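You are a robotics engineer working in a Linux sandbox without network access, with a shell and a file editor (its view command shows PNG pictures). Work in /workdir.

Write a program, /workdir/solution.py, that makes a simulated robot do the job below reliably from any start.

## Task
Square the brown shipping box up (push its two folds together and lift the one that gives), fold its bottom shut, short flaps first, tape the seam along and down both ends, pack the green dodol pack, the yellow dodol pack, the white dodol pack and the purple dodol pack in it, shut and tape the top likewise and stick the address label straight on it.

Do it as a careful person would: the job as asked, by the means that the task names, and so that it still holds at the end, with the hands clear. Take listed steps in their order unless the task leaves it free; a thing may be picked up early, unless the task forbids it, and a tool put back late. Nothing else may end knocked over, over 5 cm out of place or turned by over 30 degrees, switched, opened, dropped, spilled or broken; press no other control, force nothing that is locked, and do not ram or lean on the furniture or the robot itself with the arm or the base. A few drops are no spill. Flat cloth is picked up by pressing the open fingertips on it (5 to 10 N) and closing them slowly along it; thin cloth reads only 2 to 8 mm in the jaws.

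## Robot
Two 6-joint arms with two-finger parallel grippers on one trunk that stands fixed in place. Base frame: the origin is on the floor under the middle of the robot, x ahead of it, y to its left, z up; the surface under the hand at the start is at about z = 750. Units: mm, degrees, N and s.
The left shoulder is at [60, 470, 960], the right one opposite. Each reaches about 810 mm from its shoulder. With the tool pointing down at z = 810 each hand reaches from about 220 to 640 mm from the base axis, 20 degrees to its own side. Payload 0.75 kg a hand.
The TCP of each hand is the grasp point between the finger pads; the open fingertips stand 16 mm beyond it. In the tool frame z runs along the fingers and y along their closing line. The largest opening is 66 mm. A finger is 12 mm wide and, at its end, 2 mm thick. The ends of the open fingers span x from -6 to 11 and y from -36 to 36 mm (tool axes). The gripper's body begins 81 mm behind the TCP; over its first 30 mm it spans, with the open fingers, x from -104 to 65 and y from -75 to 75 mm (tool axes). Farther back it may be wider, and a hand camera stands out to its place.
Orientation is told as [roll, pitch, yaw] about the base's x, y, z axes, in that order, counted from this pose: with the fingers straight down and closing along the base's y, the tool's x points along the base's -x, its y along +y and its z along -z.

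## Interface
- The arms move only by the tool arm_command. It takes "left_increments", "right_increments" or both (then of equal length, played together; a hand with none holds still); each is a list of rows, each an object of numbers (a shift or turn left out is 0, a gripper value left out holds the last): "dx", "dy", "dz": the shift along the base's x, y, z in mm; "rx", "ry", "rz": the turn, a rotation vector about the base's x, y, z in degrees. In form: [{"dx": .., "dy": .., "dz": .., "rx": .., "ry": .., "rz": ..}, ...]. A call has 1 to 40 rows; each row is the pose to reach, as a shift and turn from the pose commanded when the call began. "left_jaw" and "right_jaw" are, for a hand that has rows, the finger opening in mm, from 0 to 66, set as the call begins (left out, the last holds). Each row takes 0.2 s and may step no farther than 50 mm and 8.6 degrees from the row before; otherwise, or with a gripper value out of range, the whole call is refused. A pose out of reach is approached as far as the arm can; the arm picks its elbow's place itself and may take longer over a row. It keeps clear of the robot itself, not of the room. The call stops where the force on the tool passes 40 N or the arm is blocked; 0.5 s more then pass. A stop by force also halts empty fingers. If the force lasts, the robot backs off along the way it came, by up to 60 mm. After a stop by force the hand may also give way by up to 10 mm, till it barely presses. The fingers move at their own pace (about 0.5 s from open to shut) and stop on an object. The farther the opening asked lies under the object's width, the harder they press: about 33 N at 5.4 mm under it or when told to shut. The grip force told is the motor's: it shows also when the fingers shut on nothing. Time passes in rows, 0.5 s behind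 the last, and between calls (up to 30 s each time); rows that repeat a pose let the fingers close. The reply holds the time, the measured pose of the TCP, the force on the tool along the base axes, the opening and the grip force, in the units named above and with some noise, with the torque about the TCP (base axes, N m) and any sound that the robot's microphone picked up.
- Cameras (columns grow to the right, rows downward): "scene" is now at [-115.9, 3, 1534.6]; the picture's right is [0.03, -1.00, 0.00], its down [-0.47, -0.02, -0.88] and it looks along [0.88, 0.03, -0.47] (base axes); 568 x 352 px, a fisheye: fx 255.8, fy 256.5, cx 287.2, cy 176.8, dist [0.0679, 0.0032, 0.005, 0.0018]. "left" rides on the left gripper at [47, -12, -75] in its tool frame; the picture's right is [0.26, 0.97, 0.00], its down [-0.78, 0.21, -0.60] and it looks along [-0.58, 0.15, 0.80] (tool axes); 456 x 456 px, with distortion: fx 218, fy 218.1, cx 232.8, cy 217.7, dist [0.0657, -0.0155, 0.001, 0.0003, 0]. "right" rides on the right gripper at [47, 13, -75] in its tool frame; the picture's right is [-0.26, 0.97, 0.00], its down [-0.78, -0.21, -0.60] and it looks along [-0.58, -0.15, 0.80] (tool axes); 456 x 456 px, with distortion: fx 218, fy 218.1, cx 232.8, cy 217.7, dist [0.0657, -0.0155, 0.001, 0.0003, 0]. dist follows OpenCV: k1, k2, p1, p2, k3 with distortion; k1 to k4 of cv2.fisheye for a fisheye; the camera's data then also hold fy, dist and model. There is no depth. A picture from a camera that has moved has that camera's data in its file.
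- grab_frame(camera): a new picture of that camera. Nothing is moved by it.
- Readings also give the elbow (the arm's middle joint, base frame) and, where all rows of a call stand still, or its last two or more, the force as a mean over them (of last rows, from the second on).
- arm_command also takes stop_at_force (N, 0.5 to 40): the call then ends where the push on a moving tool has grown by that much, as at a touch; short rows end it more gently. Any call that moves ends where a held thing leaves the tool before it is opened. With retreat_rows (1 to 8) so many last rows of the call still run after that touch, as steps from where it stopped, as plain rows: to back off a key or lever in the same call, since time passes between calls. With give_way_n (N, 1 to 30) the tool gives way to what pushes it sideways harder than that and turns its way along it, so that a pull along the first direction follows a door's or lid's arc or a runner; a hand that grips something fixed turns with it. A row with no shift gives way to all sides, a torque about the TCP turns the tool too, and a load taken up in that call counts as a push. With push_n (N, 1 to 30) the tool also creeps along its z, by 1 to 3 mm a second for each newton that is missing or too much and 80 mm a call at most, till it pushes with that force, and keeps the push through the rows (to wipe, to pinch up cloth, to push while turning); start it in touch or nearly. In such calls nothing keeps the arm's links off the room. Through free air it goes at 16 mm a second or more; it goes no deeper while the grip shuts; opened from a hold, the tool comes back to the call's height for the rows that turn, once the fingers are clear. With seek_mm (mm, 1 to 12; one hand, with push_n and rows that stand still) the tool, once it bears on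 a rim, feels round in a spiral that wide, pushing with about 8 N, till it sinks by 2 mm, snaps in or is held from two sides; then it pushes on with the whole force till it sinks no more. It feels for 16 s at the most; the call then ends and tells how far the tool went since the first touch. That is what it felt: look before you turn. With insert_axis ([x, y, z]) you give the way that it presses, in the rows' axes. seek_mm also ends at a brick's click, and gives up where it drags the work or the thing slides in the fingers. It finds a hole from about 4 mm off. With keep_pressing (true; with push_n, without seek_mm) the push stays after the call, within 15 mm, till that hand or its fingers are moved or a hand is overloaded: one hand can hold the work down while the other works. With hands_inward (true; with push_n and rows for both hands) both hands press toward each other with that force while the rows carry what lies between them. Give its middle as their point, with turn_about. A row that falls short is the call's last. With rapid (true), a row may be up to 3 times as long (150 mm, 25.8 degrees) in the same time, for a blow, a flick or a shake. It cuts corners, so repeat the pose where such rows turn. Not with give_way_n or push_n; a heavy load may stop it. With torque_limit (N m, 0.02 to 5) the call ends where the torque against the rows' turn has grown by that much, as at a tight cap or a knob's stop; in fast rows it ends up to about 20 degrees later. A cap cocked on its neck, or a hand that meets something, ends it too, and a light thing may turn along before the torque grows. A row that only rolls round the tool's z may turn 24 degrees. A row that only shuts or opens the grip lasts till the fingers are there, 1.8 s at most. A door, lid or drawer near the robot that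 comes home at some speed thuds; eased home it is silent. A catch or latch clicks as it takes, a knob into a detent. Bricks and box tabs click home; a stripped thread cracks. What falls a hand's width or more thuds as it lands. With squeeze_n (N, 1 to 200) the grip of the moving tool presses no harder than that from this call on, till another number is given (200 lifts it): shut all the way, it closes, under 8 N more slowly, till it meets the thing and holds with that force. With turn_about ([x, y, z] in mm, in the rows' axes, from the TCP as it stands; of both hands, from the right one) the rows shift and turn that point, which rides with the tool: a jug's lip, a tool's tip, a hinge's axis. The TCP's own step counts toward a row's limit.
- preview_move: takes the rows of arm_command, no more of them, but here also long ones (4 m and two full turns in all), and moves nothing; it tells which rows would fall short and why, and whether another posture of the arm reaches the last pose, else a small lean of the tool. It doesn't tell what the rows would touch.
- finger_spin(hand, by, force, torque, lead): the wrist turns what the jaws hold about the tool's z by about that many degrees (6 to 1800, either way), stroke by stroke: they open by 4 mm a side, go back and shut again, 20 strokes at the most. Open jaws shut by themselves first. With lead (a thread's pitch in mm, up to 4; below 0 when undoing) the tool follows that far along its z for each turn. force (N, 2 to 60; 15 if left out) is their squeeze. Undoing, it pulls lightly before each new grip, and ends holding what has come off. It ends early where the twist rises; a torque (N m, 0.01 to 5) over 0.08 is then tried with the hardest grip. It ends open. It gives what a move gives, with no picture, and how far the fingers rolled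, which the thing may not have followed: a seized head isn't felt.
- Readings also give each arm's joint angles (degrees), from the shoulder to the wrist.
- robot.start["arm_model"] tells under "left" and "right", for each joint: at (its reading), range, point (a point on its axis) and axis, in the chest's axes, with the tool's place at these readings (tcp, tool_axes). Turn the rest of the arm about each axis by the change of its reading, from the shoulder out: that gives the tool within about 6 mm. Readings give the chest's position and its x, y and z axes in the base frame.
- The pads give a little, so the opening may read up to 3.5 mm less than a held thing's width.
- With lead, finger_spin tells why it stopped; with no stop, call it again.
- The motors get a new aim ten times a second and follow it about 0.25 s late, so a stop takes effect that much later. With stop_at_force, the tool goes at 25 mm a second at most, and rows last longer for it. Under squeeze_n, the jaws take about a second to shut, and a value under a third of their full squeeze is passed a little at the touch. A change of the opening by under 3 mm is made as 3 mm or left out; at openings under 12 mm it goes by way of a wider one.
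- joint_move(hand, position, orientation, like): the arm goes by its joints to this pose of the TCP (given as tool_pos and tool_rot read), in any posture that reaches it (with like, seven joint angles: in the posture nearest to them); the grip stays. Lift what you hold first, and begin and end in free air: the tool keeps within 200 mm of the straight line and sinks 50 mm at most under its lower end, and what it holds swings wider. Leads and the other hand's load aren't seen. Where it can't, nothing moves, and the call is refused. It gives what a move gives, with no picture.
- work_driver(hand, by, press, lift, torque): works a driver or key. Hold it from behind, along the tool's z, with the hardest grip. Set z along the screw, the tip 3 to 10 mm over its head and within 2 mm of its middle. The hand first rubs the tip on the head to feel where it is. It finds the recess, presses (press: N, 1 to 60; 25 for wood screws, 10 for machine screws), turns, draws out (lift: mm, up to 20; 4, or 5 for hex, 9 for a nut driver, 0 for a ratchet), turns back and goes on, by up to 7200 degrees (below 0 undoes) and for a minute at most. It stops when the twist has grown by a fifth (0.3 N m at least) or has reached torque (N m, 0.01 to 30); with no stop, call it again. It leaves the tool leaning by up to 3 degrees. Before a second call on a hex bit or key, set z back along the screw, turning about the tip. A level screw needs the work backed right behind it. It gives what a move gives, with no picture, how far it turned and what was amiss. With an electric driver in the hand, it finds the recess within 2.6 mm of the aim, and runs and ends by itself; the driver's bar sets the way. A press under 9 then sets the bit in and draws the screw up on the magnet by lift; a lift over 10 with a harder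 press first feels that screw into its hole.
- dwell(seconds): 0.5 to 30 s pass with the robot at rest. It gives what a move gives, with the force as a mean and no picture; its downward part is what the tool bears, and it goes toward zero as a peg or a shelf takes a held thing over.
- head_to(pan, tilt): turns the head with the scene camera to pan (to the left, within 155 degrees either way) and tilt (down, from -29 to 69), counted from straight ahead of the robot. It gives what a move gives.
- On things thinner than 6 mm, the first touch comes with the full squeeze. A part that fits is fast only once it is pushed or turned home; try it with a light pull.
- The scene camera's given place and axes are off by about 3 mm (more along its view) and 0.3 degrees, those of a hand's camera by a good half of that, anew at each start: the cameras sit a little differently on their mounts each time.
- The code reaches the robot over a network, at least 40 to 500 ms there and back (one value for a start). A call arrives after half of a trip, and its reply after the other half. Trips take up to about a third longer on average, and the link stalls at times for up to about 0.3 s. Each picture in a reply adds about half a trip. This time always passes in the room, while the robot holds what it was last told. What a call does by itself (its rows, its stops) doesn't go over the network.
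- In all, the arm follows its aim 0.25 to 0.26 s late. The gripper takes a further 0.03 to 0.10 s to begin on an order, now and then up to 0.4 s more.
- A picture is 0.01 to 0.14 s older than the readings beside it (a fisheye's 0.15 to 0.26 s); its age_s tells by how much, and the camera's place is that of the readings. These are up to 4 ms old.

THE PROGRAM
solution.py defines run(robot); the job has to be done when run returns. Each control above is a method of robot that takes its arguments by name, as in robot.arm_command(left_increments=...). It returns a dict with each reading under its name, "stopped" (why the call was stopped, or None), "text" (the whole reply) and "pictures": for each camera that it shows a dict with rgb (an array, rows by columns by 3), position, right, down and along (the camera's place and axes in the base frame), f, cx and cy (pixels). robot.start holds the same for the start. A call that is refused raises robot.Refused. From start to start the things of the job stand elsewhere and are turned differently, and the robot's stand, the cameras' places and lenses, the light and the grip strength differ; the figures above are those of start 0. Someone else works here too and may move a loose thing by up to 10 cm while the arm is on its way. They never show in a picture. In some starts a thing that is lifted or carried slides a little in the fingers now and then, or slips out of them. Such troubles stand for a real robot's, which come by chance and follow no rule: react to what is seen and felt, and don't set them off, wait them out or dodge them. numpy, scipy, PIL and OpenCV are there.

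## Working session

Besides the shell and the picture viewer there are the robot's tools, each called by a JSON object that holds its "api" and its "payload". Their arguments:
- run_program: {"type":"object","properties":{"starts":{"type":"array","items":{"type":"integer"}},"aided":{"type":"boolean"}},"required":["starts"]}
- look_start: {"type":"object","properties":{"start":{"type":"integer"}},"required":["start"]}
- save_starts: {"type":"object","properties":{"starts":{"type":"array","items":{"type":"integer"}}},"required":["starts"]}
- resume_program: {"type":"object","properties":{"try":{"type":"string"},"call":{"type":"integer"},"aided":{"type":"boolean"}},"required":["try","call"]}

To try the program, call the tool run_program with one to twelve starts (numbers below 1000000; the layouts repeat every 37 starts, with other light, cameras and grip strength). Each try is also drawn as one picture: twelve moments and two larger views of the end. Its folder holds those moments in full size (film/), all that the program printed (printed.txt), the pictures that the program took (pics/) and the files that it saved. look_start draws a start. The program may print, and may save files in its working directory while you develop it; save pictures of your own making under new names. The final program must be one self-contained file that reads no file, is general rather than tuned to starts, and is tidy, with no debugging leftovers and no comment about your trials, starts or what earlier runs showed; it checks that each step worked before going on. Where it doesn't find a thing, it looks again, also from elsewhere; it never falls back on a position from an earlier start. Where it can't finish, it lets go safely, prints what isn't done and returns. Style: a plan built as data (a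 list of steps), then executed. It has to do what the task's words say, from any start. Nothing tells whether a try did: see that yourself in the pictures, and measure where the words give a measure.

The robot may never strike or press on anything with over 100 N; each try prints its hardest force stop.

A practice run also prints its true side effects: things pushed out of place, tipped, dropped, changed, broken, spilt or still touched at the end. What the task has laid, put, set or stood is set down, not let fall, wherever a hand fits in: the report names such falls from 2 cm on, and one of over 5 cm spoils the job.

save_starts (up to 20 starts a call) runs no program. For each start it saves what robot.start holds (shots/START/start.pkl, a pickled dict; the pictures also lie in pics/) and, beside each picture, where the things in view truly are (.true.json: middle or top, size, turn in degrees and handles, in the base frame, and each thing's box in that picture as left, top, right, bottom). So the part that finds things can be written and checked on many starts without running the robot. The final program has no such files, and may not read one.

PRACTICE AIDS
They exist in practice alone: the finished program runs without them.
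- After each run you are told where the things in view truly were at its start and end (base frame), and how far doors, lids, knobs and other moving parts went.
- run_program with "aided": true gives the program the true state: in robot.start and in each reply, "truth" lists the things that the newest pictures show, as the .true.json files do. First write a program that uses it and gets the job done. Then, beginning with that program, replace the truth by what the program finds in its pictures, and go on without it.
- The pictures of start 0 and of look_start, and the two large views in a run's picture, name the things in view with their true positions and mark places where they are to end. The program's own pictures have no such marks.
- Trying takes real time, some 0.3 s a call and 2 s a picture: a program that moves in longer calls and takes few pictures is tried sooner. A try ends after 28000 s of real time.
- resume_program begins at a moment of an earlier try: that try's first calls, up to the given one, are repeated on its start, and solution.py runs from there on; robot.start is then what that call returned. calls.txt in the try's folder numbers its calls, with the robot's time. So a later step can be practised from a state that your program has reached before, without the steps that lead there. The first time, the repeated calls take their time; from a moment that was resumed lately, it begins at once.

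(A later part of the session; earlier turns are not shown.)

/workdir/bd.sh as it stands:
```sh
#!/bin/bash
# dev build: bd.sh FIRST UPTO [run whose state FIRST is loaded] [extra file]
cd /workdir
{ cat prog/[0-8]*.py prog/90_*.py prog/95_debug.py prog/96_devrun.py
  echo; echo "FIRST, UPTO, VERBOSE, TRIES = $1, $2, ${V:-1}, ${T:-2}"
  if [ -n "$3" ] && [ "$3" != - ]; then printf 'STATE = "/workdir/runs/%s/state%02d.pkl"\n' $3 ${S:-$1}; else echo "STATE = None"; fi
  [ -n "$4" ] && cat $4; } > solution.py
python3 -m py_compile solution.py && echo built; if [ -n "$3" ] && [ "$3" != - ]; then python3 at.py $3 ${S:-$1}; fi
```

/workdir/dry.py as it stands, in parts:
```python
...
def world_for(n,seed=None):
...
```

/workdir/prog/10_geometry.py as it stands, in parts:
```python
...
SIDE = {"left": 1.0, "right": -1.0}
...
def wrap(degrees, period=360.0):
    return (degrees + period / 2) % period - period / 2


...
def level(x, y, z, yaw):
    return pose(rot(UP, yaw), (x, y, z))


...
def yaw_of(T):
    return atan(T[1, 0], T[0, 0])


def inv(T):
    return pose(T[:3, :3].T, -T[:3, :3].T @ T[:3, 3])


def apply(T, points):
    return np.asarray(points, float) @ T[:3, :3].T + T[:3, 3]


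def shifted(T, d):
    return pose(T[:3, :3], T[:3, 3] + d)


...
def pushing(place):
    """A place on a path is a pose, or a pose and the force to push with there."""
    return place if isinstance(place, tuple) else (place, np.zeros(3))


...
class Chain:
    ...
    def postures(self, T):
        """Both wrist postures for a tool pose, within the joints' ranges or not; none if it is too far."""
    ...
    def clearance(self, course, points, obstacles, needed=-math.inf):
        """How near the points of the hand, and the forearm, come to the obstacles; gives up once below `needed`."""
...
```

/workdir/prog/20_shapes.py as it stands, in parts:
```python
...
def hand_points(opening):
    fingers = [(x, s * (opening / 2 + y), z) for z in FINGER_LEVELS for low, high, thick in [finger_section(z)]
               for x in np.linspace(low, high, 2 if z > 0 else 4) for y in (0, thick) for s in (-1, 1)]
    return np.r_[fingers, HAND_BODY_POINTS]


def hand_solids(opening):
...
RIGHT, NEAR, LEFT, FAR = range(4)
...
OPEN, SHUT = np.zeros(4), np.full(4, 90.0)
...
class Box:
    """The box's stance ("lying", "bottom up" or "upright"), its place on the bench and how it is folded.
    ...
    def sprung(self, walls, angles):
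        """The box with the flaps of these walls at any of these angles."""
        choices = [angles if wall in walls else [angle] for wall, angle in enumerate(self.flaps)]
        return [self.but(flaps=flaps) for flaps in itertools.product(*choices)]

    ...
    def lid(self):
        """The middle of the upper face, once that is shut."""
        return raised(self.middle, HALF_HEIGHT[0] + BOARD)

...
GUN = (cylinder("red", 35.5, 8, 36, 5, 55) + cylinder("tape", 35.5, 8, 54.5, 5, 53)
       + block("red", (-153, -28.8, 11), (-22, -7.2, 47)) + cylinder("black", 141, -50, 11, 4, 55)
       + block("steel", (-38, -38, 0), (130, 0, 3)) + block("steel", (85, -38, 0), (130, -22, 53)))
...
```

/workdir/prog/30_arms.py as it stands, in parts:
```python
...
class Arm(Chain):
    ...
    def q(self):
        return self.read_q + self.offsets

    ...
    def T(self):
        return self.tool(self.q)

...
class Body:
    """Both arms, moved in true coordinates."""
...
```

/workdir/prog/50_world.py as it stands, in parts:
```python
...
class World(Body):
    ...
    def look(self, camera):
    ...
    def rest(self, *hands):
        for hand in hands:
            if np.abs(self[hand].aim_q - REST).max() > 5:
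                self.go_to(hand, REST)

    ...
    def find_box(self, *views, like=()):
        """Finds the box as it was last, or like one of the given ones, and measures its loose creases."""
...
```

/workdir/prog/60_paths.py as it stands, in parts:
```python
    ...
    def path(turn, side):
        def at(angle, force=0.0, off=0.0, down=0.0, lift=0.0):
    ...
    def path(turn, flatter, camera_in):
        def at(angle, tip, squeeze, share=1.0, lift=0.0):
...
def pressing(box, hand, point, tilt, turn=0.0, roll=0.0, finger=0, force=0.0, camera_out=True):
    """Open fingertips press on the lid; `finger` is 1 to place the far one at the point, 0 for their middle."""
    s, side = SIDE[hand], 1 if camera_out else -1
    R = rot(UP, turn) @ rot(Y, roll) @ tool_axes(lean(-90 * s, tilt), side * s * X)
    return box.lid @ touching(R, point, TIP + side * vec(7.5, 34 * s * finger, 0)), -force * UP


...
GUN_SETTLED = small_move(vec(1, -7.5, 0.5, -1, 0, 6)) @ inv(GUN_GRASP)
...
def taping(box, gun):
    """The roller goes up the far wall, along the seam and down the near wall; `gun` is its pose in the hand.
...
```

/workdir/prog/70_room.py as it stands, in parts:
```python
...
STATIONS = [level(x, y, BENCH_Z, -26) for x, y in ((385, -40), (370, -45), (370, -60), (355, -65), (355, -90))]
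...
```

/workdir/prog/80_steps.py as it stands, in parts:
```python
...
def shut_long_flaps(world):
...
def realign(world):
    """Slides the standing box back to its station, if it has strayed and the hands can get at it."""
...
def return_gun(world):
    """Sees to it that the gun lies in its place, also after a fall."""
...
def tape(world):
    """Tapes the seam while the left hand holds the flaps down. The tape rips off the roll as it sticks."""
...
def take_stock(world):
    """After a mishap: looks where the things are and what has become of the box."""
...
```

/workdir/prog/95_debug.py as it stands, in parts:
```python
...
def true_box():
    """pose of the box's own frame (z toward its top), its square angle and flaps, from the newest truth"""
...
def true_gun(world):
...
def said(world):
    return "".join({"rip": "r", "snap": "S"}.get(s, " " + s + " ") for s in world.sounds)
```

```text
[d24]FAILED 6@263 the tape was not heard to stick down both ends check_tape rrrrrrrrrrrrrrrrS
    box b 391 -56 -23 sq 90 [90 90 90 90]
[d29][d39]6@334 rrrrrrrrrrrrrrrrrS; [d29][d40]13@530 rrrrrrrrrrrrrrrrrrS; 15@573 ;

start 58: the program ran to its end; ended at 2601 s after 772 calls; force stops 0; side effects: order soursop is still touched; order ginger is still touched; order coconut is still touched; order yam is still touched; picture: runs/109_start58/film.png
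truly, at the start (base frame, mm): brown shipping box middle [436.0, 28.0, 752.0], turned -81.0 degrees; green dodol pack middle [316.0, 300.0, 768.0], turned 13.0 degrees; brown shipping box inside top [394.0, 22.0, 833.0], turned -81.0 degrees; yellow dodol pack middle [302.0, 164.0, 768.0], turned 3.0 degrees; white dodol pack middle [447.0, 279.0, 768.0], turned -177.0 degrees; purple dodol pack middle [429.0, 208.0, 768.0], turned -8.0 degrees; address label middle [587.0, 253.0, 825.0], turned -110.0 degrees; brown shipping box front bottom flap middle [348.0, 15.0, 752.0], turned to 0.0 degrees (shut 90.0, open 0.0); brown shipping box back bottom flap middle [372.0, -143.0, 761.0], turned to 0.0 degrees (shut 90.0, open 0.0); brown shipping box left bottom flap middle [348.0, 45.0, 758.0], turned to 0.0 degrees (shut 90.0, open 0.0); brown shipping box back wall middle [460.0, -130.0, 761.0], turned to 178.0 degrees (shut 90.0, open 0.0); brown shipping box left wall middle [432.0, 58.0, 758.0], turned to 2.0 degrees (shut 90.0, open 0.0); brown shipping box front top flap middle [524.0, 41.0, 752.0], turned to 0.0 degrees (shut 90.0, open 0.0); brown shipping box back top flap middle [548.0, -117.0, 761.0], turned to 0.0 degrees (shut 90.0, open 0.0); brown shipping box left top flap middle [516.0, 71.0, 758.0], turned to 0.0 degrees (shut 90.0, open 0.0); label feeder middle [623.0, 240.0, 787.0], turned -110.0 degrees
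truly, at the end (base frame, mm): brown shipping box middle [362.0, -134.0, 879.0], turned -20.0 degrees; green dodol pack middle [57.0, 78.0, 851.0], turned -90.0 degrees; brown shipping box inside top [389.0, -57.0, 921.0], turned -20.0 degrees; yellow dodol pack middle [-43.0, 79.0, 851.0], turned -90.0 degrees; white dodol pack middle [56.0, 210.0, 851.0], turned 89.0 degrees; purple dodol pack middle [-40.0, 209.0, 851.0], turned -89.0 degrees; address label middle [587.0, 253.0, 825.0], turned -110.0 degrees; red tape gun middle [380.0, -396.0, 778.0], turned 107.0 degrees; brown shipping box front bottom flap middle [375.0, -95.0, 927.0], turned to 90.2 degrees (shut 90.0, open 0.0); brown shipping box front top flap middle [362.0, -133.0, 790.0], turned to 1.5 degrees (shut 90.0, open 0.0); brown shipping box left bottom flap middle [325.0, -35.0, 923.0], turned to 90.0 degrees (shut 90.0, open 0.0); brown shipping box back bottom flap middle [409.0, -20.0, 927.0], turned to 90.3 degrees (shut 90.0, open 0.0); brown shipping box left wall middle [287.0, -20.0, 879.0], turned to 87.6 degrees (shut 90.0, open 0.0); brown shipping box left top flap middle [287.0, -20.0, 794.0], turned to 0.0 degrees (shut 90.0, open 0.0); dodol bar middle [322.0, -672.0, 769.0], turned -90.0 degrees; dodol bar middle [388.0, -672.0, 769.0], turned -87.0 degrees
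truly, parts that move: brown shipping box front bottom flap turns from 90 (shut) to 0 (open) degrees: 0 at the start, -2.3 to 90.3 on the way, 90.2 at the end; brown shipping box back bottom flap turns from 90 (shut) to 0 (open) degrees: 0 at the start, -2 to 90.3 on the way, 90.3 at the end; brown shipping box left bottom flap turns from 90 (shut) to 0 (open) degrees: 0 at the start, 0 to 145.8 on the way, 90 at the end; brown shipping box back wall turns from 90 (shut) to 0 (open) degrees: 178 at the start, 45 to 178 on the way, 92.4 at the end; brown shipping box left wall turns from 90 (shut) to 0 (open) degrees: 2 at the start, 2 to 135 on the way, 87.6 at the end; brown shipping box front top flap turns from 90 (shut) to 0 (open) degrees: 0 at the start, -1.9 to 5.8 on the way, 1.5 at the end; brown shipping box back top flap turns from 90 (shut) to 0 (open) degrees: 0 at the start, -2.7 to 1.4 on the way, 1.2 at the end; brown shipping box left top flap turns from 90 (shut) to 0 (open) degrees: 0 at the start, 0 to 0 on the way, 0 at the end
[d20]FAILED 6@266 the tape was not heard to stick down both ends check_tape rrrrrrrrrrrrrrrrS
    box b 392 -58 -19 sq 91 [90 90 90 90]
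[d19]FAILED 6@357 the tape was not heard to stick down both ends check_tape rrrrrrrrrrrrrrrrS
    box b 391 -52 -21 sq 91 [90 90 90 90]
[d18]FAILED 6@442 a move was stopped: row 29 (right hand): the held thing left the tool return_gun put_gun_back rrrrrrrrrrrrrrrrS
    box b 378 -38 -25 sq 91 [90 90 90 90]
[d28]FAILED 6@581 the tape was not heard to stick down both ends check_tape rrrrrrrrrrrrrrrrS
    box b 384 -52 -20 sq 93 [90 90 90 90]
[d25]FAILED 6@666 the tape was not heard to stick down both ends check_tape rrrrrrrrrrrrrrrrS
    box b 383 -48 -20 sq 93 [90 90 90 90]
[d19]FAILED 6@748 a move was stopped: row 8 (right hand): the held thing left the tool return_gun put_gun_back rrrrrrrrrrrrrrrrS thud 
    box b 381 -39 -25 sq 93 [90 90 90 90]
FAILED 6@759 cannot find the gun take_stock find_thing 
    box b 392 -55 -19 sq 93 [90 90 90 90]
FAILED 6@769 cannot find the gun take_stock find_thing 
    box b 392 -55 -19 sq 93 [90 90 90 90]

start 59: the program ran to its end; ended at 2550 s after 914 calls; force stops 0; side effects: order soursop is still touched; order ginger is still touched; order coconut is still touched; order yam is still touched; picture: runs/109_start59/film.png
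truly, at the start (base frame, mm): brown shipping box middle [379.0, -24.0, 752.0], turned -87.0 degrees; green dodol pack middle [344.0, 249.0, 768.0], turned 8.0 degrees; brown shipping box inside top [337.0, -27.0, 833.0], turned -87.0 degrees; yellow dodol pack middle [331.0, 154.0, 768.0], turned 48.0 degrees; white dodol pack middle [487.0, 247.0, 768.0], turned -4.0 degrees; purple dodol pack middle [471.0, 138.0, 768.0], turned -8.0 degrees; address label middle [577.0, 103.0, 825.0], turned -64.0 degrees; brown shipping box left wall middle [377.0, 6.0, 758.0], turned to 2.0 degrees (shut 90.0, open 0.0); brown shipping box left bottom flap middle [292.0, 1.0, 758.0], turned to 0.0 degrees (shut 90.0, open 0.0); brown shipping box front bottom flap middle [290.0, -30.0, 752.0], turned to 0.0 degrees (shut 90.0, open 0.0); brown shipping box left top flap middle [462.0, 11.0, 758.0], turned to 0.0 degrees (shut 90.0, open 0.0); brown shipping box front top flap middle [467.0, -19.0, 752.0], turned to 0.0 degrees (shut 90.0, open 0.0); brown shipping box back wall middle [388.0, -184.0, 761.0], turned to 178.0 degrees (shut 90.0, open 0.0); brown shipping box back bottom flap middle [300.0, -189.0, 761.0], turned to 0.0 degrees (shut 90.0, open 0.0); brown shipping box back top flap middle [477.0, -179.0, 761.0], turned to 0.0 degrees (shut 90.0, open 0.0); label feeder middle [611.0, 120.0, 787.0], turned -64.0 degrees
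truly, at the end (base frame, mm): brown shipping box middle [364.0, -130.0, 879.0], turned -18.0 degrees; green dodol pack middle [-41.0, 82.0, 851.0], turned -90.0 degrees; brown shipping box inside top [389.0, -53.0, 921.0], turned -18.0 degrees; yellow dodol pack middle [58.0, 82.0, 851.0], turned -90.0 degrees; white dodol pack middle [58.0, 212.0, 851.0], turned -90.0 degrees; purple dodol pack middle [-40.0, 213.0, 851.0], turned -90.0 degrees; address label middle [577.0, 103.0, 825.0], turned -64.0 degrees; red tape gun middle [446.0, -412.0, 779.0], turned 17.0 degrees
truly, parts that move: brown shipping box left wall turns from 90 (shut) to 0 (open) degrees: 2 at the start, 2 to 135 on the way, 87.6 at the end; brown shipping box left bottom flap turns from 90 (shut) to 0 (open) degrees: 0 at the start, 0 to 145.2 on the way, 90 at the end; brown shipping box front bottom flap turns from 90 (shut) to 0 (open) degrees: 0 at the start, -2.4 to 90.3 on the way, 90.2 at the end; brown shipping box left top flap turns from 90 (shut) to 0 (open) degrees: 0 at the start, 0 to 0 on the way, 0 at the end; brown shipping box front top flap turns from 90 (shut) to 0 (open) degrees: 0 at the start, -2.9 to 6.8 on the way, 1.7 at the end; brown shipping box back wall turns from 90 (shut) to 0 (open) degrees: 178 at the start, 45 to 178 on the way, 92.4 at the end; brown shipping box back bottom flap turns from 90 (shut) to 0 (open) degrees: 0 at the start, -5.8 to 90.3 on the way, 90.3 at the end; brown shipping box back top flap turns from 90 (shut) to 0 (open) degrees: 0 at the start, -1.8 to 1.6 on the way, 1.6 at the end
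[d21]FAILED 6@266 the tape was not heard to stick down both ends check_tape rrrrrrrrrrrrrrrrS
    box b 398 -54 -21 sq 91 [90 90 90 90]
[d24]FAILED 6@364 the tape was not heard to stick down both ends check_tape rrrrrrrrrrrrrrrrS
    box b 393 -53 -18 sq 91 [90 90 90 90]
[d25]FAILED 6@456 the tape was not heard to stick down both ends check_tape rrrrrrrrrrrrrrrrS
    box b 390 -53 -18 sq 91 [90 90 90 90]
[d23]FAILED 6@547 the tape was not heard to stick down both ends check_tape rrrrrrrrrrrrrrrrS
    box b 392 -54 -18 sq 91 [90 90 90 90]
[d23]FAILED 6@635 the tape was not heard to stick down both ends check_tape rrrrrrrrrrrrrrrrS
    box b 395 -57 -17 sq 91 [90 90 90 90]
[d23]FAILED 6@727 the tape was not heard to stick down both ends check_tape rrrrrrrrrrrrrrrrS
    box b 394 -54 -18 sq 91 [90 90 90 90]
[d22]FAILED 6@820 the tape was not heard to stick down both ends check_tape rrrrrrrrrrrrrrrrS
    box b 393 -55 -18 sq 91 [90 90 90 90]
[d24]FAILED 6@911 the tape was not heard to stick down both ends check_tape rrrrrrrrrrrrrrrrS
    box b 391 -53 -17 sq 91 [90 90 90 90]

start 60: the program ran to its end; ended at 2518 s after 714 calls; force stops 0; side effects: none; picture: runs/109_start60/film.png
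truly, at the start (base frame, mm): green dodol pack middle [356.0, 9.0, 768.0], turned -4.0 degrees; brown shipping box inside top [464.0, -260.0, 833.0], turned -113.0 degrees; yellow dodol pack middle [351.0, -77.0, 768.0], turned 147.0 degrees; white dodol pack middle [537.0, 68.0, 768.0], turned 2.0 degrees; purple dodol pack middle [508.0, -9.0, 768.0], turned 167.0 degrees; address label middle [629.0, -71.0, 825.0], turned -64.0 degrees; brown shipping box back bottom flap middle [358.0, -388.0, 761.0], turned to 0.0 degrees (shut 90.0, open 0.0); brown shipping box back wall middle [440.0, -424.0, 761.0], turned to 178.0 degrees (shut 90.0, open 0.0); brown shipping box front bottom flap middle [421.0, -242.0, 752.0], turned to 0.0 degrees (shut 90.0, open 0.0); brown shipping box left bottom flap middle [437.0, -215.0, 758.0], turned to 0.0 degrees (shut 90.0, open 0.0); brown shipping box left wall middle [515.0, -249.0, 758.0], turned to 2.0 degrees (shut 90.0, open 0.0); brown shipping box back top flap middle [521.0, -459.0, 761.0], turned to 0.0 degrees (shut 90.0, open 0.0); brown shipping box front top flap middle [585.0, -312.0, 752.0], turned to 0.0 degrees (shut 90.0, open 0.0); brown shipping box left top flap middle [593.0, -283.0, 758.0], turned to 0.0 degrees (shut 90.0, open 0.0)
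truly, at the end (base frame, mm): brown shipping box middle [408.0, 35.0, 800.0], turned -25.0 degrees; address label middle [393.0, -6.0, 850.0], turned -114.0 degrees
truly, parts that move: brown shipping box back bottom flap turns from 90 (shut) to 0 (open) degrees: 0 at the start, -2 to 90.3 on the way, 90 at the end; brown shipping box back wall turns from 90 (shut) to 0 (open) degrees: 178 at the start, 45 to 178 on the way, 92.4 at the end; brown shipping box front bottom flap turns from 90 (shut) to 0 (open) degrees: 0 at the start, -2.2 to 90.3 on the way, 90 at the end; brown shipping box left bottom flap turns from 90 (shut) to 0 (open) degrees: 0 at the start, 0 to 146.4 on the way, 89.7 at the end; brown shipping box left wall turns from 90 (shut) to 0 (open) degrees: 2 at the start, 2 to 135 on the way, 87.6 at the end; brown shipping box back top flap turns from 90 (shut) to 0 (open) degrees: 0 at the start, -34.1 to 90.3 on the way, 90.1 at the end; brown shipping box front top flap turns from 90 (shut) to 0 (open) degrees: 0 at the start, -33.8 to 90.5 on the way, 90.2 at the end; brown shipping box left top flap turns from 90 (shut) to 0 (open) degrees: 0 at the start, 0 to 99.6 on the way, 89.9 at the end
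[d35]FAILED 6@260 the tape does not go down both ends check_tape rrrrrrrrrrrrrrrrS
    box b 383 -49 -22 sq 95 [90 90 90 90]
[d35]FAILED 6@332 the tape does not go down both ends check_tape rrrrrrrrrrrrrrrrS
    box b 384 -59 -18 sq 96 [90 90 90 90]
[d32][d44]6@432 rrrrrrrrrrrrrrrrS; [525 w moved][d49]13@646 rrrrrrrrrrrrrrrrS; 15@714 ;

start 81: the program ran to its end; ended at 2682 s after 879 calls; force stops 0; side effects: none; picture: runs/109_start81/film.png
truly, at the start (base frame, mm): green dodol pack middle [404.0, 206.0, 768.0], turned 175.0 degrees; brown shipping box inside top [371.0, -91.0, 833.0], turned -77.0 degrees; yellow dodol pack middle [367.0, 120.0, 768.0], turned -174.0 degrees; white dodol pack middle [537.0, 252.0, 768.0], turned 139.0 degrees; purple dodol pack middle [562.0, 144.0, 768.0], turned 77.0 degrees; address label middle [663.0, 189.0, 825.0], turned -65.0 degrees; brown shipping box left bottom flap middle [322.0, -71.0, 758.0], turned to 0.0 degrees (shut 90.0, open 0.0); brown shipping box front bottom flap middle [325.0, -102.0, 752.0], turned to 0.0 degrees (shut 90.0, open 0.0); brown shipping box left wall middle [405.0, -53.0, 758.0], turned to 2.0 degrees (shut 90.0, open 0.0); brown shipping box back bottom flap middle [361.0, -258.0, 761.0], turned to 0.0 degrees (shut 90.0, open 0.0); brown shipping box back wall middle [448.0, -238.0, 761.0], turned to 178.0 degrees (shut 90.0, open 0.0); brown shipping box left top flap middle [488.0, -34.0, 758.0], turned to 0.0 degrees (shut 90.0, open 0.0); brown shipping box front top flap middle [498.0, -62.0, 752.0], turned to 0.0 degrees (shut 90.0, open 0.0); brown shipping box back top flap middle [534.0, -218.0, 761.0], turned to 0.0 degrees (shut 90.0, open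 0.0); label feeder middle [697.0, 205.0, 787.0], turned -65.0 degrees
truly, at the end (base frame, mm): brown shipping box middle [424.0, 33.0, 800.0], turned -26.0 degrees; address label middle [403.0, -11.0, 850.0], turned -115.0 degrees; red tape gun middle [498.0, -458.0, 779.0], turned -11.0 degrees
truly, parts that move: brown shipping box left bottom flap turns from 90 (shut) to 0 (open) degrees: 0 at the start, 0 to 146 on the way, 89.7 at the end; brown shipping box front bottom flap turns from 90 (shut) to 0 (open) degrees: 0 at the start, -2.3 to 90.3 on the way, 90 at the end; brown shipping box left wall turns from 90 (shut) to 0 (open) degrees: 2 at the start, 2 to 135 on the way, 87.6 at the end; brown shipping box back bottom flap turns from 90 (shut) to 0 (open) degrees: 0 at the start, -2 to 90.3 on the way, 90 at the end; brown shipping box back wall turns from 90 (shut) to 0 (open) degrees: 178 at the start, 45 to 178 on the way, 92.4 at the end; brown shipping box left top flap turns from 90 (shut) to 0 (open) degrees: 0 at the start, 0 to 96.4 on the way, 90 at the end; brown shipping box front top flap turns from 90 (shut) to 0 (open) degrees: 0 at the start, -32.9 to 90.4 on the way, 90.3 at the end; brown shipping box back top flap turns from 90 (shut) to 0 (open) degrees: 0 at the start, -36.5 to 90.3 on the way, 90.1 at the end
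[d20]FAILED 6@284 the tape was not heard to stick down both ends check_tape rrrrrrrrrrrrrrrrS
    box b 392 -66 -20 sq 91 [90 90 90 90]
[d20]FAILED 6@372 the tape was not heard to stick down both ends check_tape rrrrrrrrrrrrrrrS
    box b 392 -58 -18 sq 95 [90 90 57 90]
[d21]FAILED 6@457 the tape was not heard to stick down both ends check_tape rrrrrrrrrrrrrrrrS
    box b 396 -60 -17 sq 92 [90 90 34 90]
[d18]FAILED 6@544 the tape was not heard to stick down both ends check_tape rrrrrrrrrrrrrrrrS
    box b 394 -57 -19 sq 94 [90 90 58 90]
[d23][d44]6@631 rrrrrrrrrrrrrrrS; [d25][d38]13@837 rrrrrrrrrrrrrrrrrS; 15@879 ;

start 87: the program ran to its end; ended at 1542 s after 528 calls; force stops 0; side effects: none; picture: runs/109_start87/film.png
truly, at the start (base frame, mm): brown shipping box middle [436.0, -117.0, 752.0], turned -58.0 degrees; green dodol pack middle [305.0, 205.0, 768.0], turned -9.0 degrees; brown shipping box inside top [400.0, -139.0, 833.0], turned -58.0 degrees; yellow dodol pack middle [315.0, 74.0, 768.0], turned -180.0 degrees; white dodol pack middle [415.0, 197.0, 768.0], turned -16.0 degrees; purple dodol pack middle [434.0, 115.0, 768.0], turned 1.0 degrees; address label middle [549.0, 139.0, 825.0], turned -91.0 degrees; brown shipping box left bottom flap middle [348.0, -136.0, 758.0], turned to 0.0 degrees (shut 90.0, open 0.0); brown shipping box front bottom flap middle [360.0, -164.0, 752.0], turned to 0.0 degrees (shut 90.0, open 0.0); label feeder middle [587.0, 138.0, 787.0], turned -91.0 degrees; brown shipping box left wall middle [420.0, -91.0, 758.0], turned to 2.0 degrees (shut 90.0, open 0.0); brown shipping box left top flap middle [492.0, -46.0, 758.0], turned to 0.0 degrees (shut 90.0, open 0.0); brown shipping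 box front top flap middle [511.0, -70.0, 752.0], turned to 0.0 degrees (shut 90.0, open 0.0); brown shipping box back bottom flap middle [445.0, -299.0, 761.0], turned to 0.0 degrees (shut 90.0, open 0.0); brown shipping box back wall middle [520.0, -252.0, 761.0], turned to 178.0 degrees (shut 90.0, open 0.0)
truly, at the end (base frame, mm): brown shipping box middle [415.0, 34.0, 800.0], turned -24.0 degrees; address label middle [399.0, -7.0, 850.0], turned -113.0 degrees; red tape gun middle [458.0, -544.0, 779.0], turned 23.0 degrees
truly, parts that move: brown shipping box left bottom flap turns from 90 (shut) to 0 (open) degrees: 0 at the start, 0 to 146 on the way, 89.7 at the end; brown shipping box front bottom flap turns from 90 (shut) to 0 (open) degrees: 0 at the start, -2.4 to 90.3 on the way, 90 at the end; brown shipping box left wall turns from 90 (shut) to 0 (open) degrees: 2 at the start, 2 to 135 on the way, 87.7 at the end; brown shipping box left top flap turns from 90 (shut) to 0 (open) degrees: 0 at the start, 0 to 99.6 on the way, 89.9 at the end; brown shipping box front top flap turns from 90 (shut) to 0 (open) degrees: 0 at the start, -33.1 to 90.3 on the way, 90.2 at the end; brown shipping box back bottom flap turns from 90 (shut) to 0 (open) degrees: 0 at the start, -2 to 90.3 on the way, 90 at the end; brown shipping box back wall turns from 90 (shut) to 0 (open) degrees: 178 at the start, 45 to 178 on the way, 92.3 at the end; brown shipping box back top flap turns from 90 (shut) to 0 (open) degrees: 0 at the start, -34.9 to 90.3 on the way, 90.2 at the end
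[54 g moved][d26][d39]6@270 rrrrrrrrrrrrrrrrrS; FAILED 7@270 the left hand has no room or no reach at the box turn_over reach 
    box b 391 -64 -15 sq 91 [90 90 90 90]
7@304 ; [d29][d42]13@486 rrrrrrrrrrrrrrrrrS; 15@528 ;
```

```bash
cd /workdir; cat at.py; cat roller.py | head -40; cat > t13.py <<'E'
import dry
from dry import *
w=world_for(59); st=STATIONS[0]; b=Box('bottom up',st,flaps=SHUT); G=taping(b,GUN_SETTLED)
def gunsol(T): return hand_solids(21).at(T)+GUN.at(T@GUN_SETTLED)
Ts=[pushing(p)[0] for p in G['along'][-1:]+G['over']+G['down'][::4]+G['cut']+G['off']]
def test(name,T):
    P=apply(T,hand_points(66)); F=inv(b.lid)@T
    print(name,'tips',[apply(F,(3.5,s*34,16)).round() for s in (1,-1)],'clear',round(min(gunsol(U).clearance(P,200) for U in Ts)),[q.round() for q in w['left'].postures(T)[:1]])
test('old',pressing(b,'left',(45,8,0),50,25)[0])
for x in (30,50,70):
  for tilt,turn in ((35,62),(35,75),(25,80),(45,70),(35,90)):
    test('%d %d %d'%(x,tilt,turn),pressing(b,'left',(x,32,0),tilt,turn,0,1)[0])
E
python3 t13.py
```

```text
#!/usr/bin/env python3
# at.py RUN STATE: the number in calls.txt at which that state was saved
import sys; sys.path.insert(0,'/workdir')
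from dev import *
run,state=sys.argv[1],int(sys.argv[2])
with open(f'/workdir/runs/{run}/state%02d.pkl'%state,'rb') as f: calls=Unpickler(f).load()[0]
log=records(run); lines=[l.split() for l in open(f'/workdir/runs/{run}/calls.txt') if l[0].isdigit()]
print('resume',run,'call',int(lines[-1][0])-(len(log)-calls), lines[-1-(len(log)-calls)], log[calls-1][0])
"""roller.py RUN [pass]: the true roller in the true lid's frame through the tape passes"""
from dev import *
def passes(run):
    log=records(run); TRUTH.clear(); out=[]; on=False; w=None
    w=World(Recorder(Replay(run))); load_state(w,f'/workdir/runs/{run}/state06.pkl' if os.path.exists(f'/workdir/runs/{run}/state06.pkl') else sorted(glob.glob(f'/workdir/runs/{run}/state*.pkl'))[0]); TRUTH.clear()
    w['right'].in_hand=GUN_SETTLED
    for i,(n,a,r) in enumerate(log):
        TRUTH.update({x["name"].replace("brown shipping box","box"):dict(x,call=i) for x in r.get("truth",[])})
        if n!='arm_command' or 'right_gripper_width' not in r: continue
        held=19<r['right_gripper_width']<26 and r['right_tool_pos'][2]>900 and r['right_tool_pos'][1]>-200
        if held:
            if not on: out.append([])
            for x in w.arms.values(): x.read(r)
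            t=true_box(); g=TRUTH.get('red tape gun')
            h=''.join({'rip':'r','snap':'S'}.get(x,'?') for x in re.findall(r"\w+"," ".join(re.findall(r"heard:(.*)",r["text"]))))
            if t is None or g is None or g['call']!=i: out[-1].append((i,None,h,r)); on=held; continue
            lid=level(*t[0][:2,3],t[0][2,3]+51.5,wrap(yaw_of(t[0])+26,180)-26)
            G=inv(lid)@true_gun(w)
            out[-1].append((i,G,h,r))
        on=held
    return out
if __name__=='__main__':
    for k,p in enumerate(passes(sys.argv[1])):
        if len(sys.argv)>2 and str(k) not in sys.argv[2]: continue
        print('pass',k,'grip %.0f'%p[0][3]['right_finger_force'],' '.join('%d:'%i*(j%5==0)+('?' if G is None else '(%.0f,%.0f,%.0f j%.1f)'%(*apply(G,(141,-48,0)),r['right_gripper_width']))+h for j,(i,G,h,r) in enumerate(p[:int(os.environ.get('N',99))])))
old tips [array([78., 18.,  6.]), array([ 16., -11.,   6.])] clear 10 [array([ 44.,  38.,  68.,  50.,  47., -73.])]
30 35 62 tips [array([35., 29.,  4.]), array([  4., -31.,   4.])] clear -14 [array([57., 32., 71., -3., 42.,  5.])]
30 35 75 tips [array([36., 30.,  4.]), array([ 18., -35.,   4.])] clear -21 [array([ 60.,  35.,  67., -15.,  46.,  26.])]
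30 25 80 tips [array([37., 31.,  3.]), array([ 25., -36.,   3.])] clear -9 [array([ 59.,  44.,  47., -11.,  66.,  26.])]
30 45 70 tips [array([35., 30.,  5.]), array([ 12., -34.,   5.])] clear -24 [array([ 60.,  29.,  81., -21.,  27.,  29.])]
30 35 90 tips [array([36., 32.,  4.]), array([ 36., -36.,   4.])] clear -22 [array([ 62.,  40.,  58., -24.,  56.,  45.])]
50 35 62 tips [array([55., 29.,  4.]), array([ 24., -31.,   4.])] clear -7 [array([56., 36., 65., -2., 44.,  3.])]
50 35 75 tips [array([56., 30.,  4.]), array([ 38., -35.,   4.])] clear -21 [array([ 59.,  39.,  60., -13.,  49.,  24.])]
50 25 80 tips [array([57., 31.,  3.]), array([ 45., -36.,   3.])] clear 8 [array([ 58.,  50.,  35., -10.,  72.,  23.])]
50 45 70 tips [array([55., 30.,  5.]), array([ 32., -34.,   5.])] clear -20 [array([ 58.,  32.,  76., -18.,  29.,  25.])]
50 35 90 tips [array([56., 32.,  4.]), array([ 56., -36.,   4.])] clear -14 [array([ 61.,  44.,  49., -23.,  59.,  42.])]
70 35 62 tips [array([75., 29.,  4.]), array([ 44., -31.,   4.])] clear -1 [array([55., 40., 57., -1., 48.,  1.])]
70 35 75 tips [array([76., 30.,  4.]), array([ 58., -35.,   4.])] clear -9 [array([ 58.,  43.,  52., -12.,  52.,  21.])]
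70 25 80 tips [array([77., 31.,  3.]), array([ 65., -36.,   3.])] clear 27 []
70 45 70 tips [array([75., 30.,  5.]), array([ 52., -34.,   5.])] clear -13 [array([ 57.,  36.,  70., -15.,  31.,  21.])]
70 35 90 tips [array([76., 32.,  4.]), array([ 76., -36.,   4.])] clear 2 [array([ 60.,  50.,  39., -21.,  63.,  39.])]
```

```bash
cd /workdir; cat > exp/near.py <<'E'

VARIANT = dict(y=8, share=0.7, down=20, ry=0, push=7)
_hs, _tp = holding_seam, taping
def holding_seam(box):
    p = _hs(box)
    def behind(height, force=0.0): return pressing(box, "left", (VARIANT.get("x", 45), VARIANT["y"], height), 50, 25, force=force)
    return dict(p, steady=[behind(25), behind(0), behind(0, VARIANT["down"])], free=[behind(0), behind(30), behind(70)])
def taping(box, gun):
    p = _tp(box, gun); d = box.lid[:3, 1] * VARIANT["ry"]
    for leg in ("sink", "down", "cut"): p[leg] = [(shifted(T, d), f * VARIANT["push"] / 7) for T, f in p[leg]]
    return p
def bracing(hold, path):
    T, push = hold
    return {leg: [(T, push - (VARIANT["share"] if leg in ("down", "cut") else 0.7) * pushing(place)[1] * (1, 1, 0)) for place in places] for leg, places in path.items()}
_lis = Body.listening
def true_lid(w):
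    t = true_box(); return level(*t[0][:2, 3], t[0][2, 3] + 51.5, wrap(yaw_of(t[0]) + 26, 180) - 26)
def tell(w, heard=()):
    w.look("scene"); L = true_lid(w); D = inv(w.L0) @ L
    print("(%.0f,%.0f,%.0f|%.0f,%.0f,%.0f|j%.1f)" % (*apply(inv(L) @ true_gun(w), (141, -48, 0)), *D[:2, 3], yaw_of(D), w["right"].opening) + "".join(h[0].upper() for h in heard), end=" ")
def listening(self, paths, leg, first=0):
    if leg == "sink": self.L0 = self.box.lid; print("\n", *VARIANT.values(), end=" "); tell(self)
    for k, heard in enumerate(_lis(self, paths, leg, first)):
        if leg == "down" and (k in (0, 5) or heard): tell(self, heard)
        yield heard
Body.listening = listening
def before(world):
    for i, v in enumerate(VARIANTS):
        VARIANT.update(v); world.taped = None; world.sounds.clear()
        try:
            realign(world); shut_long_flaps(world); tape(world); print(said(world)[14:], world.taped is not None, end=""); return_gun(world); world.taped = None
            world.rest(*SIDE); world.find_box(world.look("scene"), like=world.box.sprung((LEFT, RIGHT), (90, 55)))
        except Failed as e:
            print("F", e); world.attempt = 1; take_stock(world)
E
cp exp/near.py exp/n1.py; echo 'VARIANTS=[dict(y=8,share=.7),dict(y=46,share=.7),dict(y=46,share=0),dict(y=8,share=0),dict(y=46,share=0,down=28)]' >> exp/n1.py; V=0 ./bd.sh 6 6 109_start59 exp/n1.py
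```

```text
built
resume 109_start59 call 179 ['179', '573.9', 's', 'grab_frame'] grab_frame
```

{"api": "resume_program", "payload": {"try": "109_start59", "call": 179, "aided": true}}

```text
start 59: the program ran to its end; ended at 1655 s after 407 calls; force stops 0; side effects: order soursop is still touched; order ginger is still touched; order coconut is still touched; order yam is still touched; picture: runs/110_start59/film.png
truly, at the start (base frame, mm): brown shipping box middle [379.0, -24.0, 752.0], turned -87.0 degrees; green dodol pack middle [344.0, 249.0, 768.0], turned 8.0 degrees; brown shipping box inside top [337.0, -27.0, 833.0], turned -87.0 degrees; yellow dodol pack middle [331.0, 154.0, 768.0], turned 48.0 degrees; white dodol pack middle [487.0, 247.0, 768.0], turned -4.0 degrees; purple dodol pack middle [471.0, 138.0, 768.0], turned -8.0 degrees; address label middle [577.0, 103.0, 825.0], turned -64.0 degrees; brown shipping box left wall middle [377.0, 6.0, 758.0], turned to 2.0 degrees (shut 90.0, open 0.0); brown shipping box left bottom flap middle [292.0, 1.0, 758.0], turned to 0.0 degrees (shut 90.0, open 0.0); brown shipping box front bottom flap middle [290.0, -30.0, 752.0], turned to 0.0 degrees (shut 90.0, open 0.0); brown shipping box left top flap middle [462.0, 11.0, 758.0], turned to 0.0 degrees (shut 90.0, open 0.0); brown shipping box front top flap middle [467.0, -19.0, 752.0], turned to 0.0 degrees (shut 90.0, open 0.0); brown shipping box back wall middle [388.0, -184.0, 761.0], turned to 178.0 degrees (shut 90.0, open 0.0); brown shipping box back bottom flap middle [300.0, -189.0, 761.0], turned to 0.0 degrees (shut 90.0, open 0.0); brown shipping box back top flap middle [477.0, -179.0, 761.0], turned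 to 0.0 degrees (shut 90.0, open 0.0); label feeder middle [611.0, 120.0, 787.0], turned -64.0 degrees
truly, at the end (base frame, mm): brown shipping box middle [373.0, -134.0, 879.0], turned -19.0 degrees; green dodol pack middle [-41.0, 82.0, 851.0], turned -90.0 degrees; brown shipping box inside top [399.0, -56.0, 921.0], turned -19.0 degrees; yellow dodol pack middle [58.0, 82.0, 851.0], turned -90.0 degrees; white dodol pack middle [58.0, 212.0, 851.0], turned -90.0 degrees; purple dodol pack middle [-40.0, 213.0, 851.0], turned -90.0 degrees; address label middle [577.0, 103.0, 825.0], turned -64.0 degrees; red tape gun middle [440.0, -411.0, 779.0], turned -6.0 degrees
truly, parts that move: brown shipping box left wall turns from 90 (shut) to 0 (open) degrees: 2 at the start, 2 to 135 on the way, 88.3 at the end; brown shipping box left bottom flap turns from 90 (shut) to 0 (open) degrees: 0 at the start, 0 to 145.2 on the way, 90 at the end; brown shipping box front bottom flap turns from 90 (shut) to 0 (open) degrees: 0 at the start, -2.4 to 90.3 on the way, 90.2 at the end; brown shipping box left top flap turns from 90 (shut) to 0 (open) degrees: 0 at the start, 0 to 0 on the way, 0 at the end; brown shipping box front top flap turns from 90 (shut) to 0 (open) degrees: 0 at the start, -2.4 to 7.9 on the way, 1.1 at the end; brown shipping box back wall turns from 90 (shut) to 0 (open) degrees: 178 at the start, 45 to 178 on the way, 91.7 at the end; brown shipping box back bottom flap turns from 90 (shut) to 0 (open) degrees: 0 at the start, -5.8 to 90.3 on the way, 90.3 at the end; brown shipping box back top flap turns from 90 (shut) to 0 (open) degrees: 0 at the start, -1.6 to 1.7 on the way, 1.6 at the end

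 8 0.7 20 0 7 (-133,-0,-8|-1,-1,-0|j21.9) (-125,-5,-28|8,-1,-0|j23.0)R [d26T28](-125,-4,-42|8,-1,-0|j23.0)R [d38T42]rrrS True
 46 0.7 20 0 7 (-133,-4,-9|1,1,-0|j21.9) (-126,19,-22|20,-9,6|j22.1)R [d20T22](-126,19,-33|21,-9,6|j22.1) rrS False
 46 0 20 0 7 (-129,-0,-10|-3,-1,-0|j21.9) (-126,18,-24|16,-10,5|j22.1)R [d23T24](-126,19,-34|16,-10,5|j22.1) rrS False
 8 0 20 0 7 (-130,2,-11|-3,-2,-0|j21.9) (-126,10,-26|16,-6,2|j22.1)R [d23T26](-125,9,-37|16,-6,2|j22.1) (-125,9,-41|16,-6,2|j22.1)R [d39T41]rrrS True
 46 0 28 0 7 (-133,2,-8|1,-1,-0|j21.9) (-124,11,-30|6,-6,3|j23.0)R [d28T30](-125,11,-40|6,-7,3|j23.0)R [d38T40]rrrS True
```

```bash
cd /workdir; cp exp/near.py exp/n1.py; echo 'VARIANTS=[dict(y=8,share=.7,down=20),dict(y=8,share=.7,down=27),dict(y=8,share=1.0,down=27),dict(y=8,share=.7,down=32)]' >> exp/n1.py; V=0 ./bd.sh 6 6 104_start48 exp/n1.py
```

```text
built
resume 104_start48 call 178 ['178', '551.0', 's', 'grab_frame'] grab_frame
```

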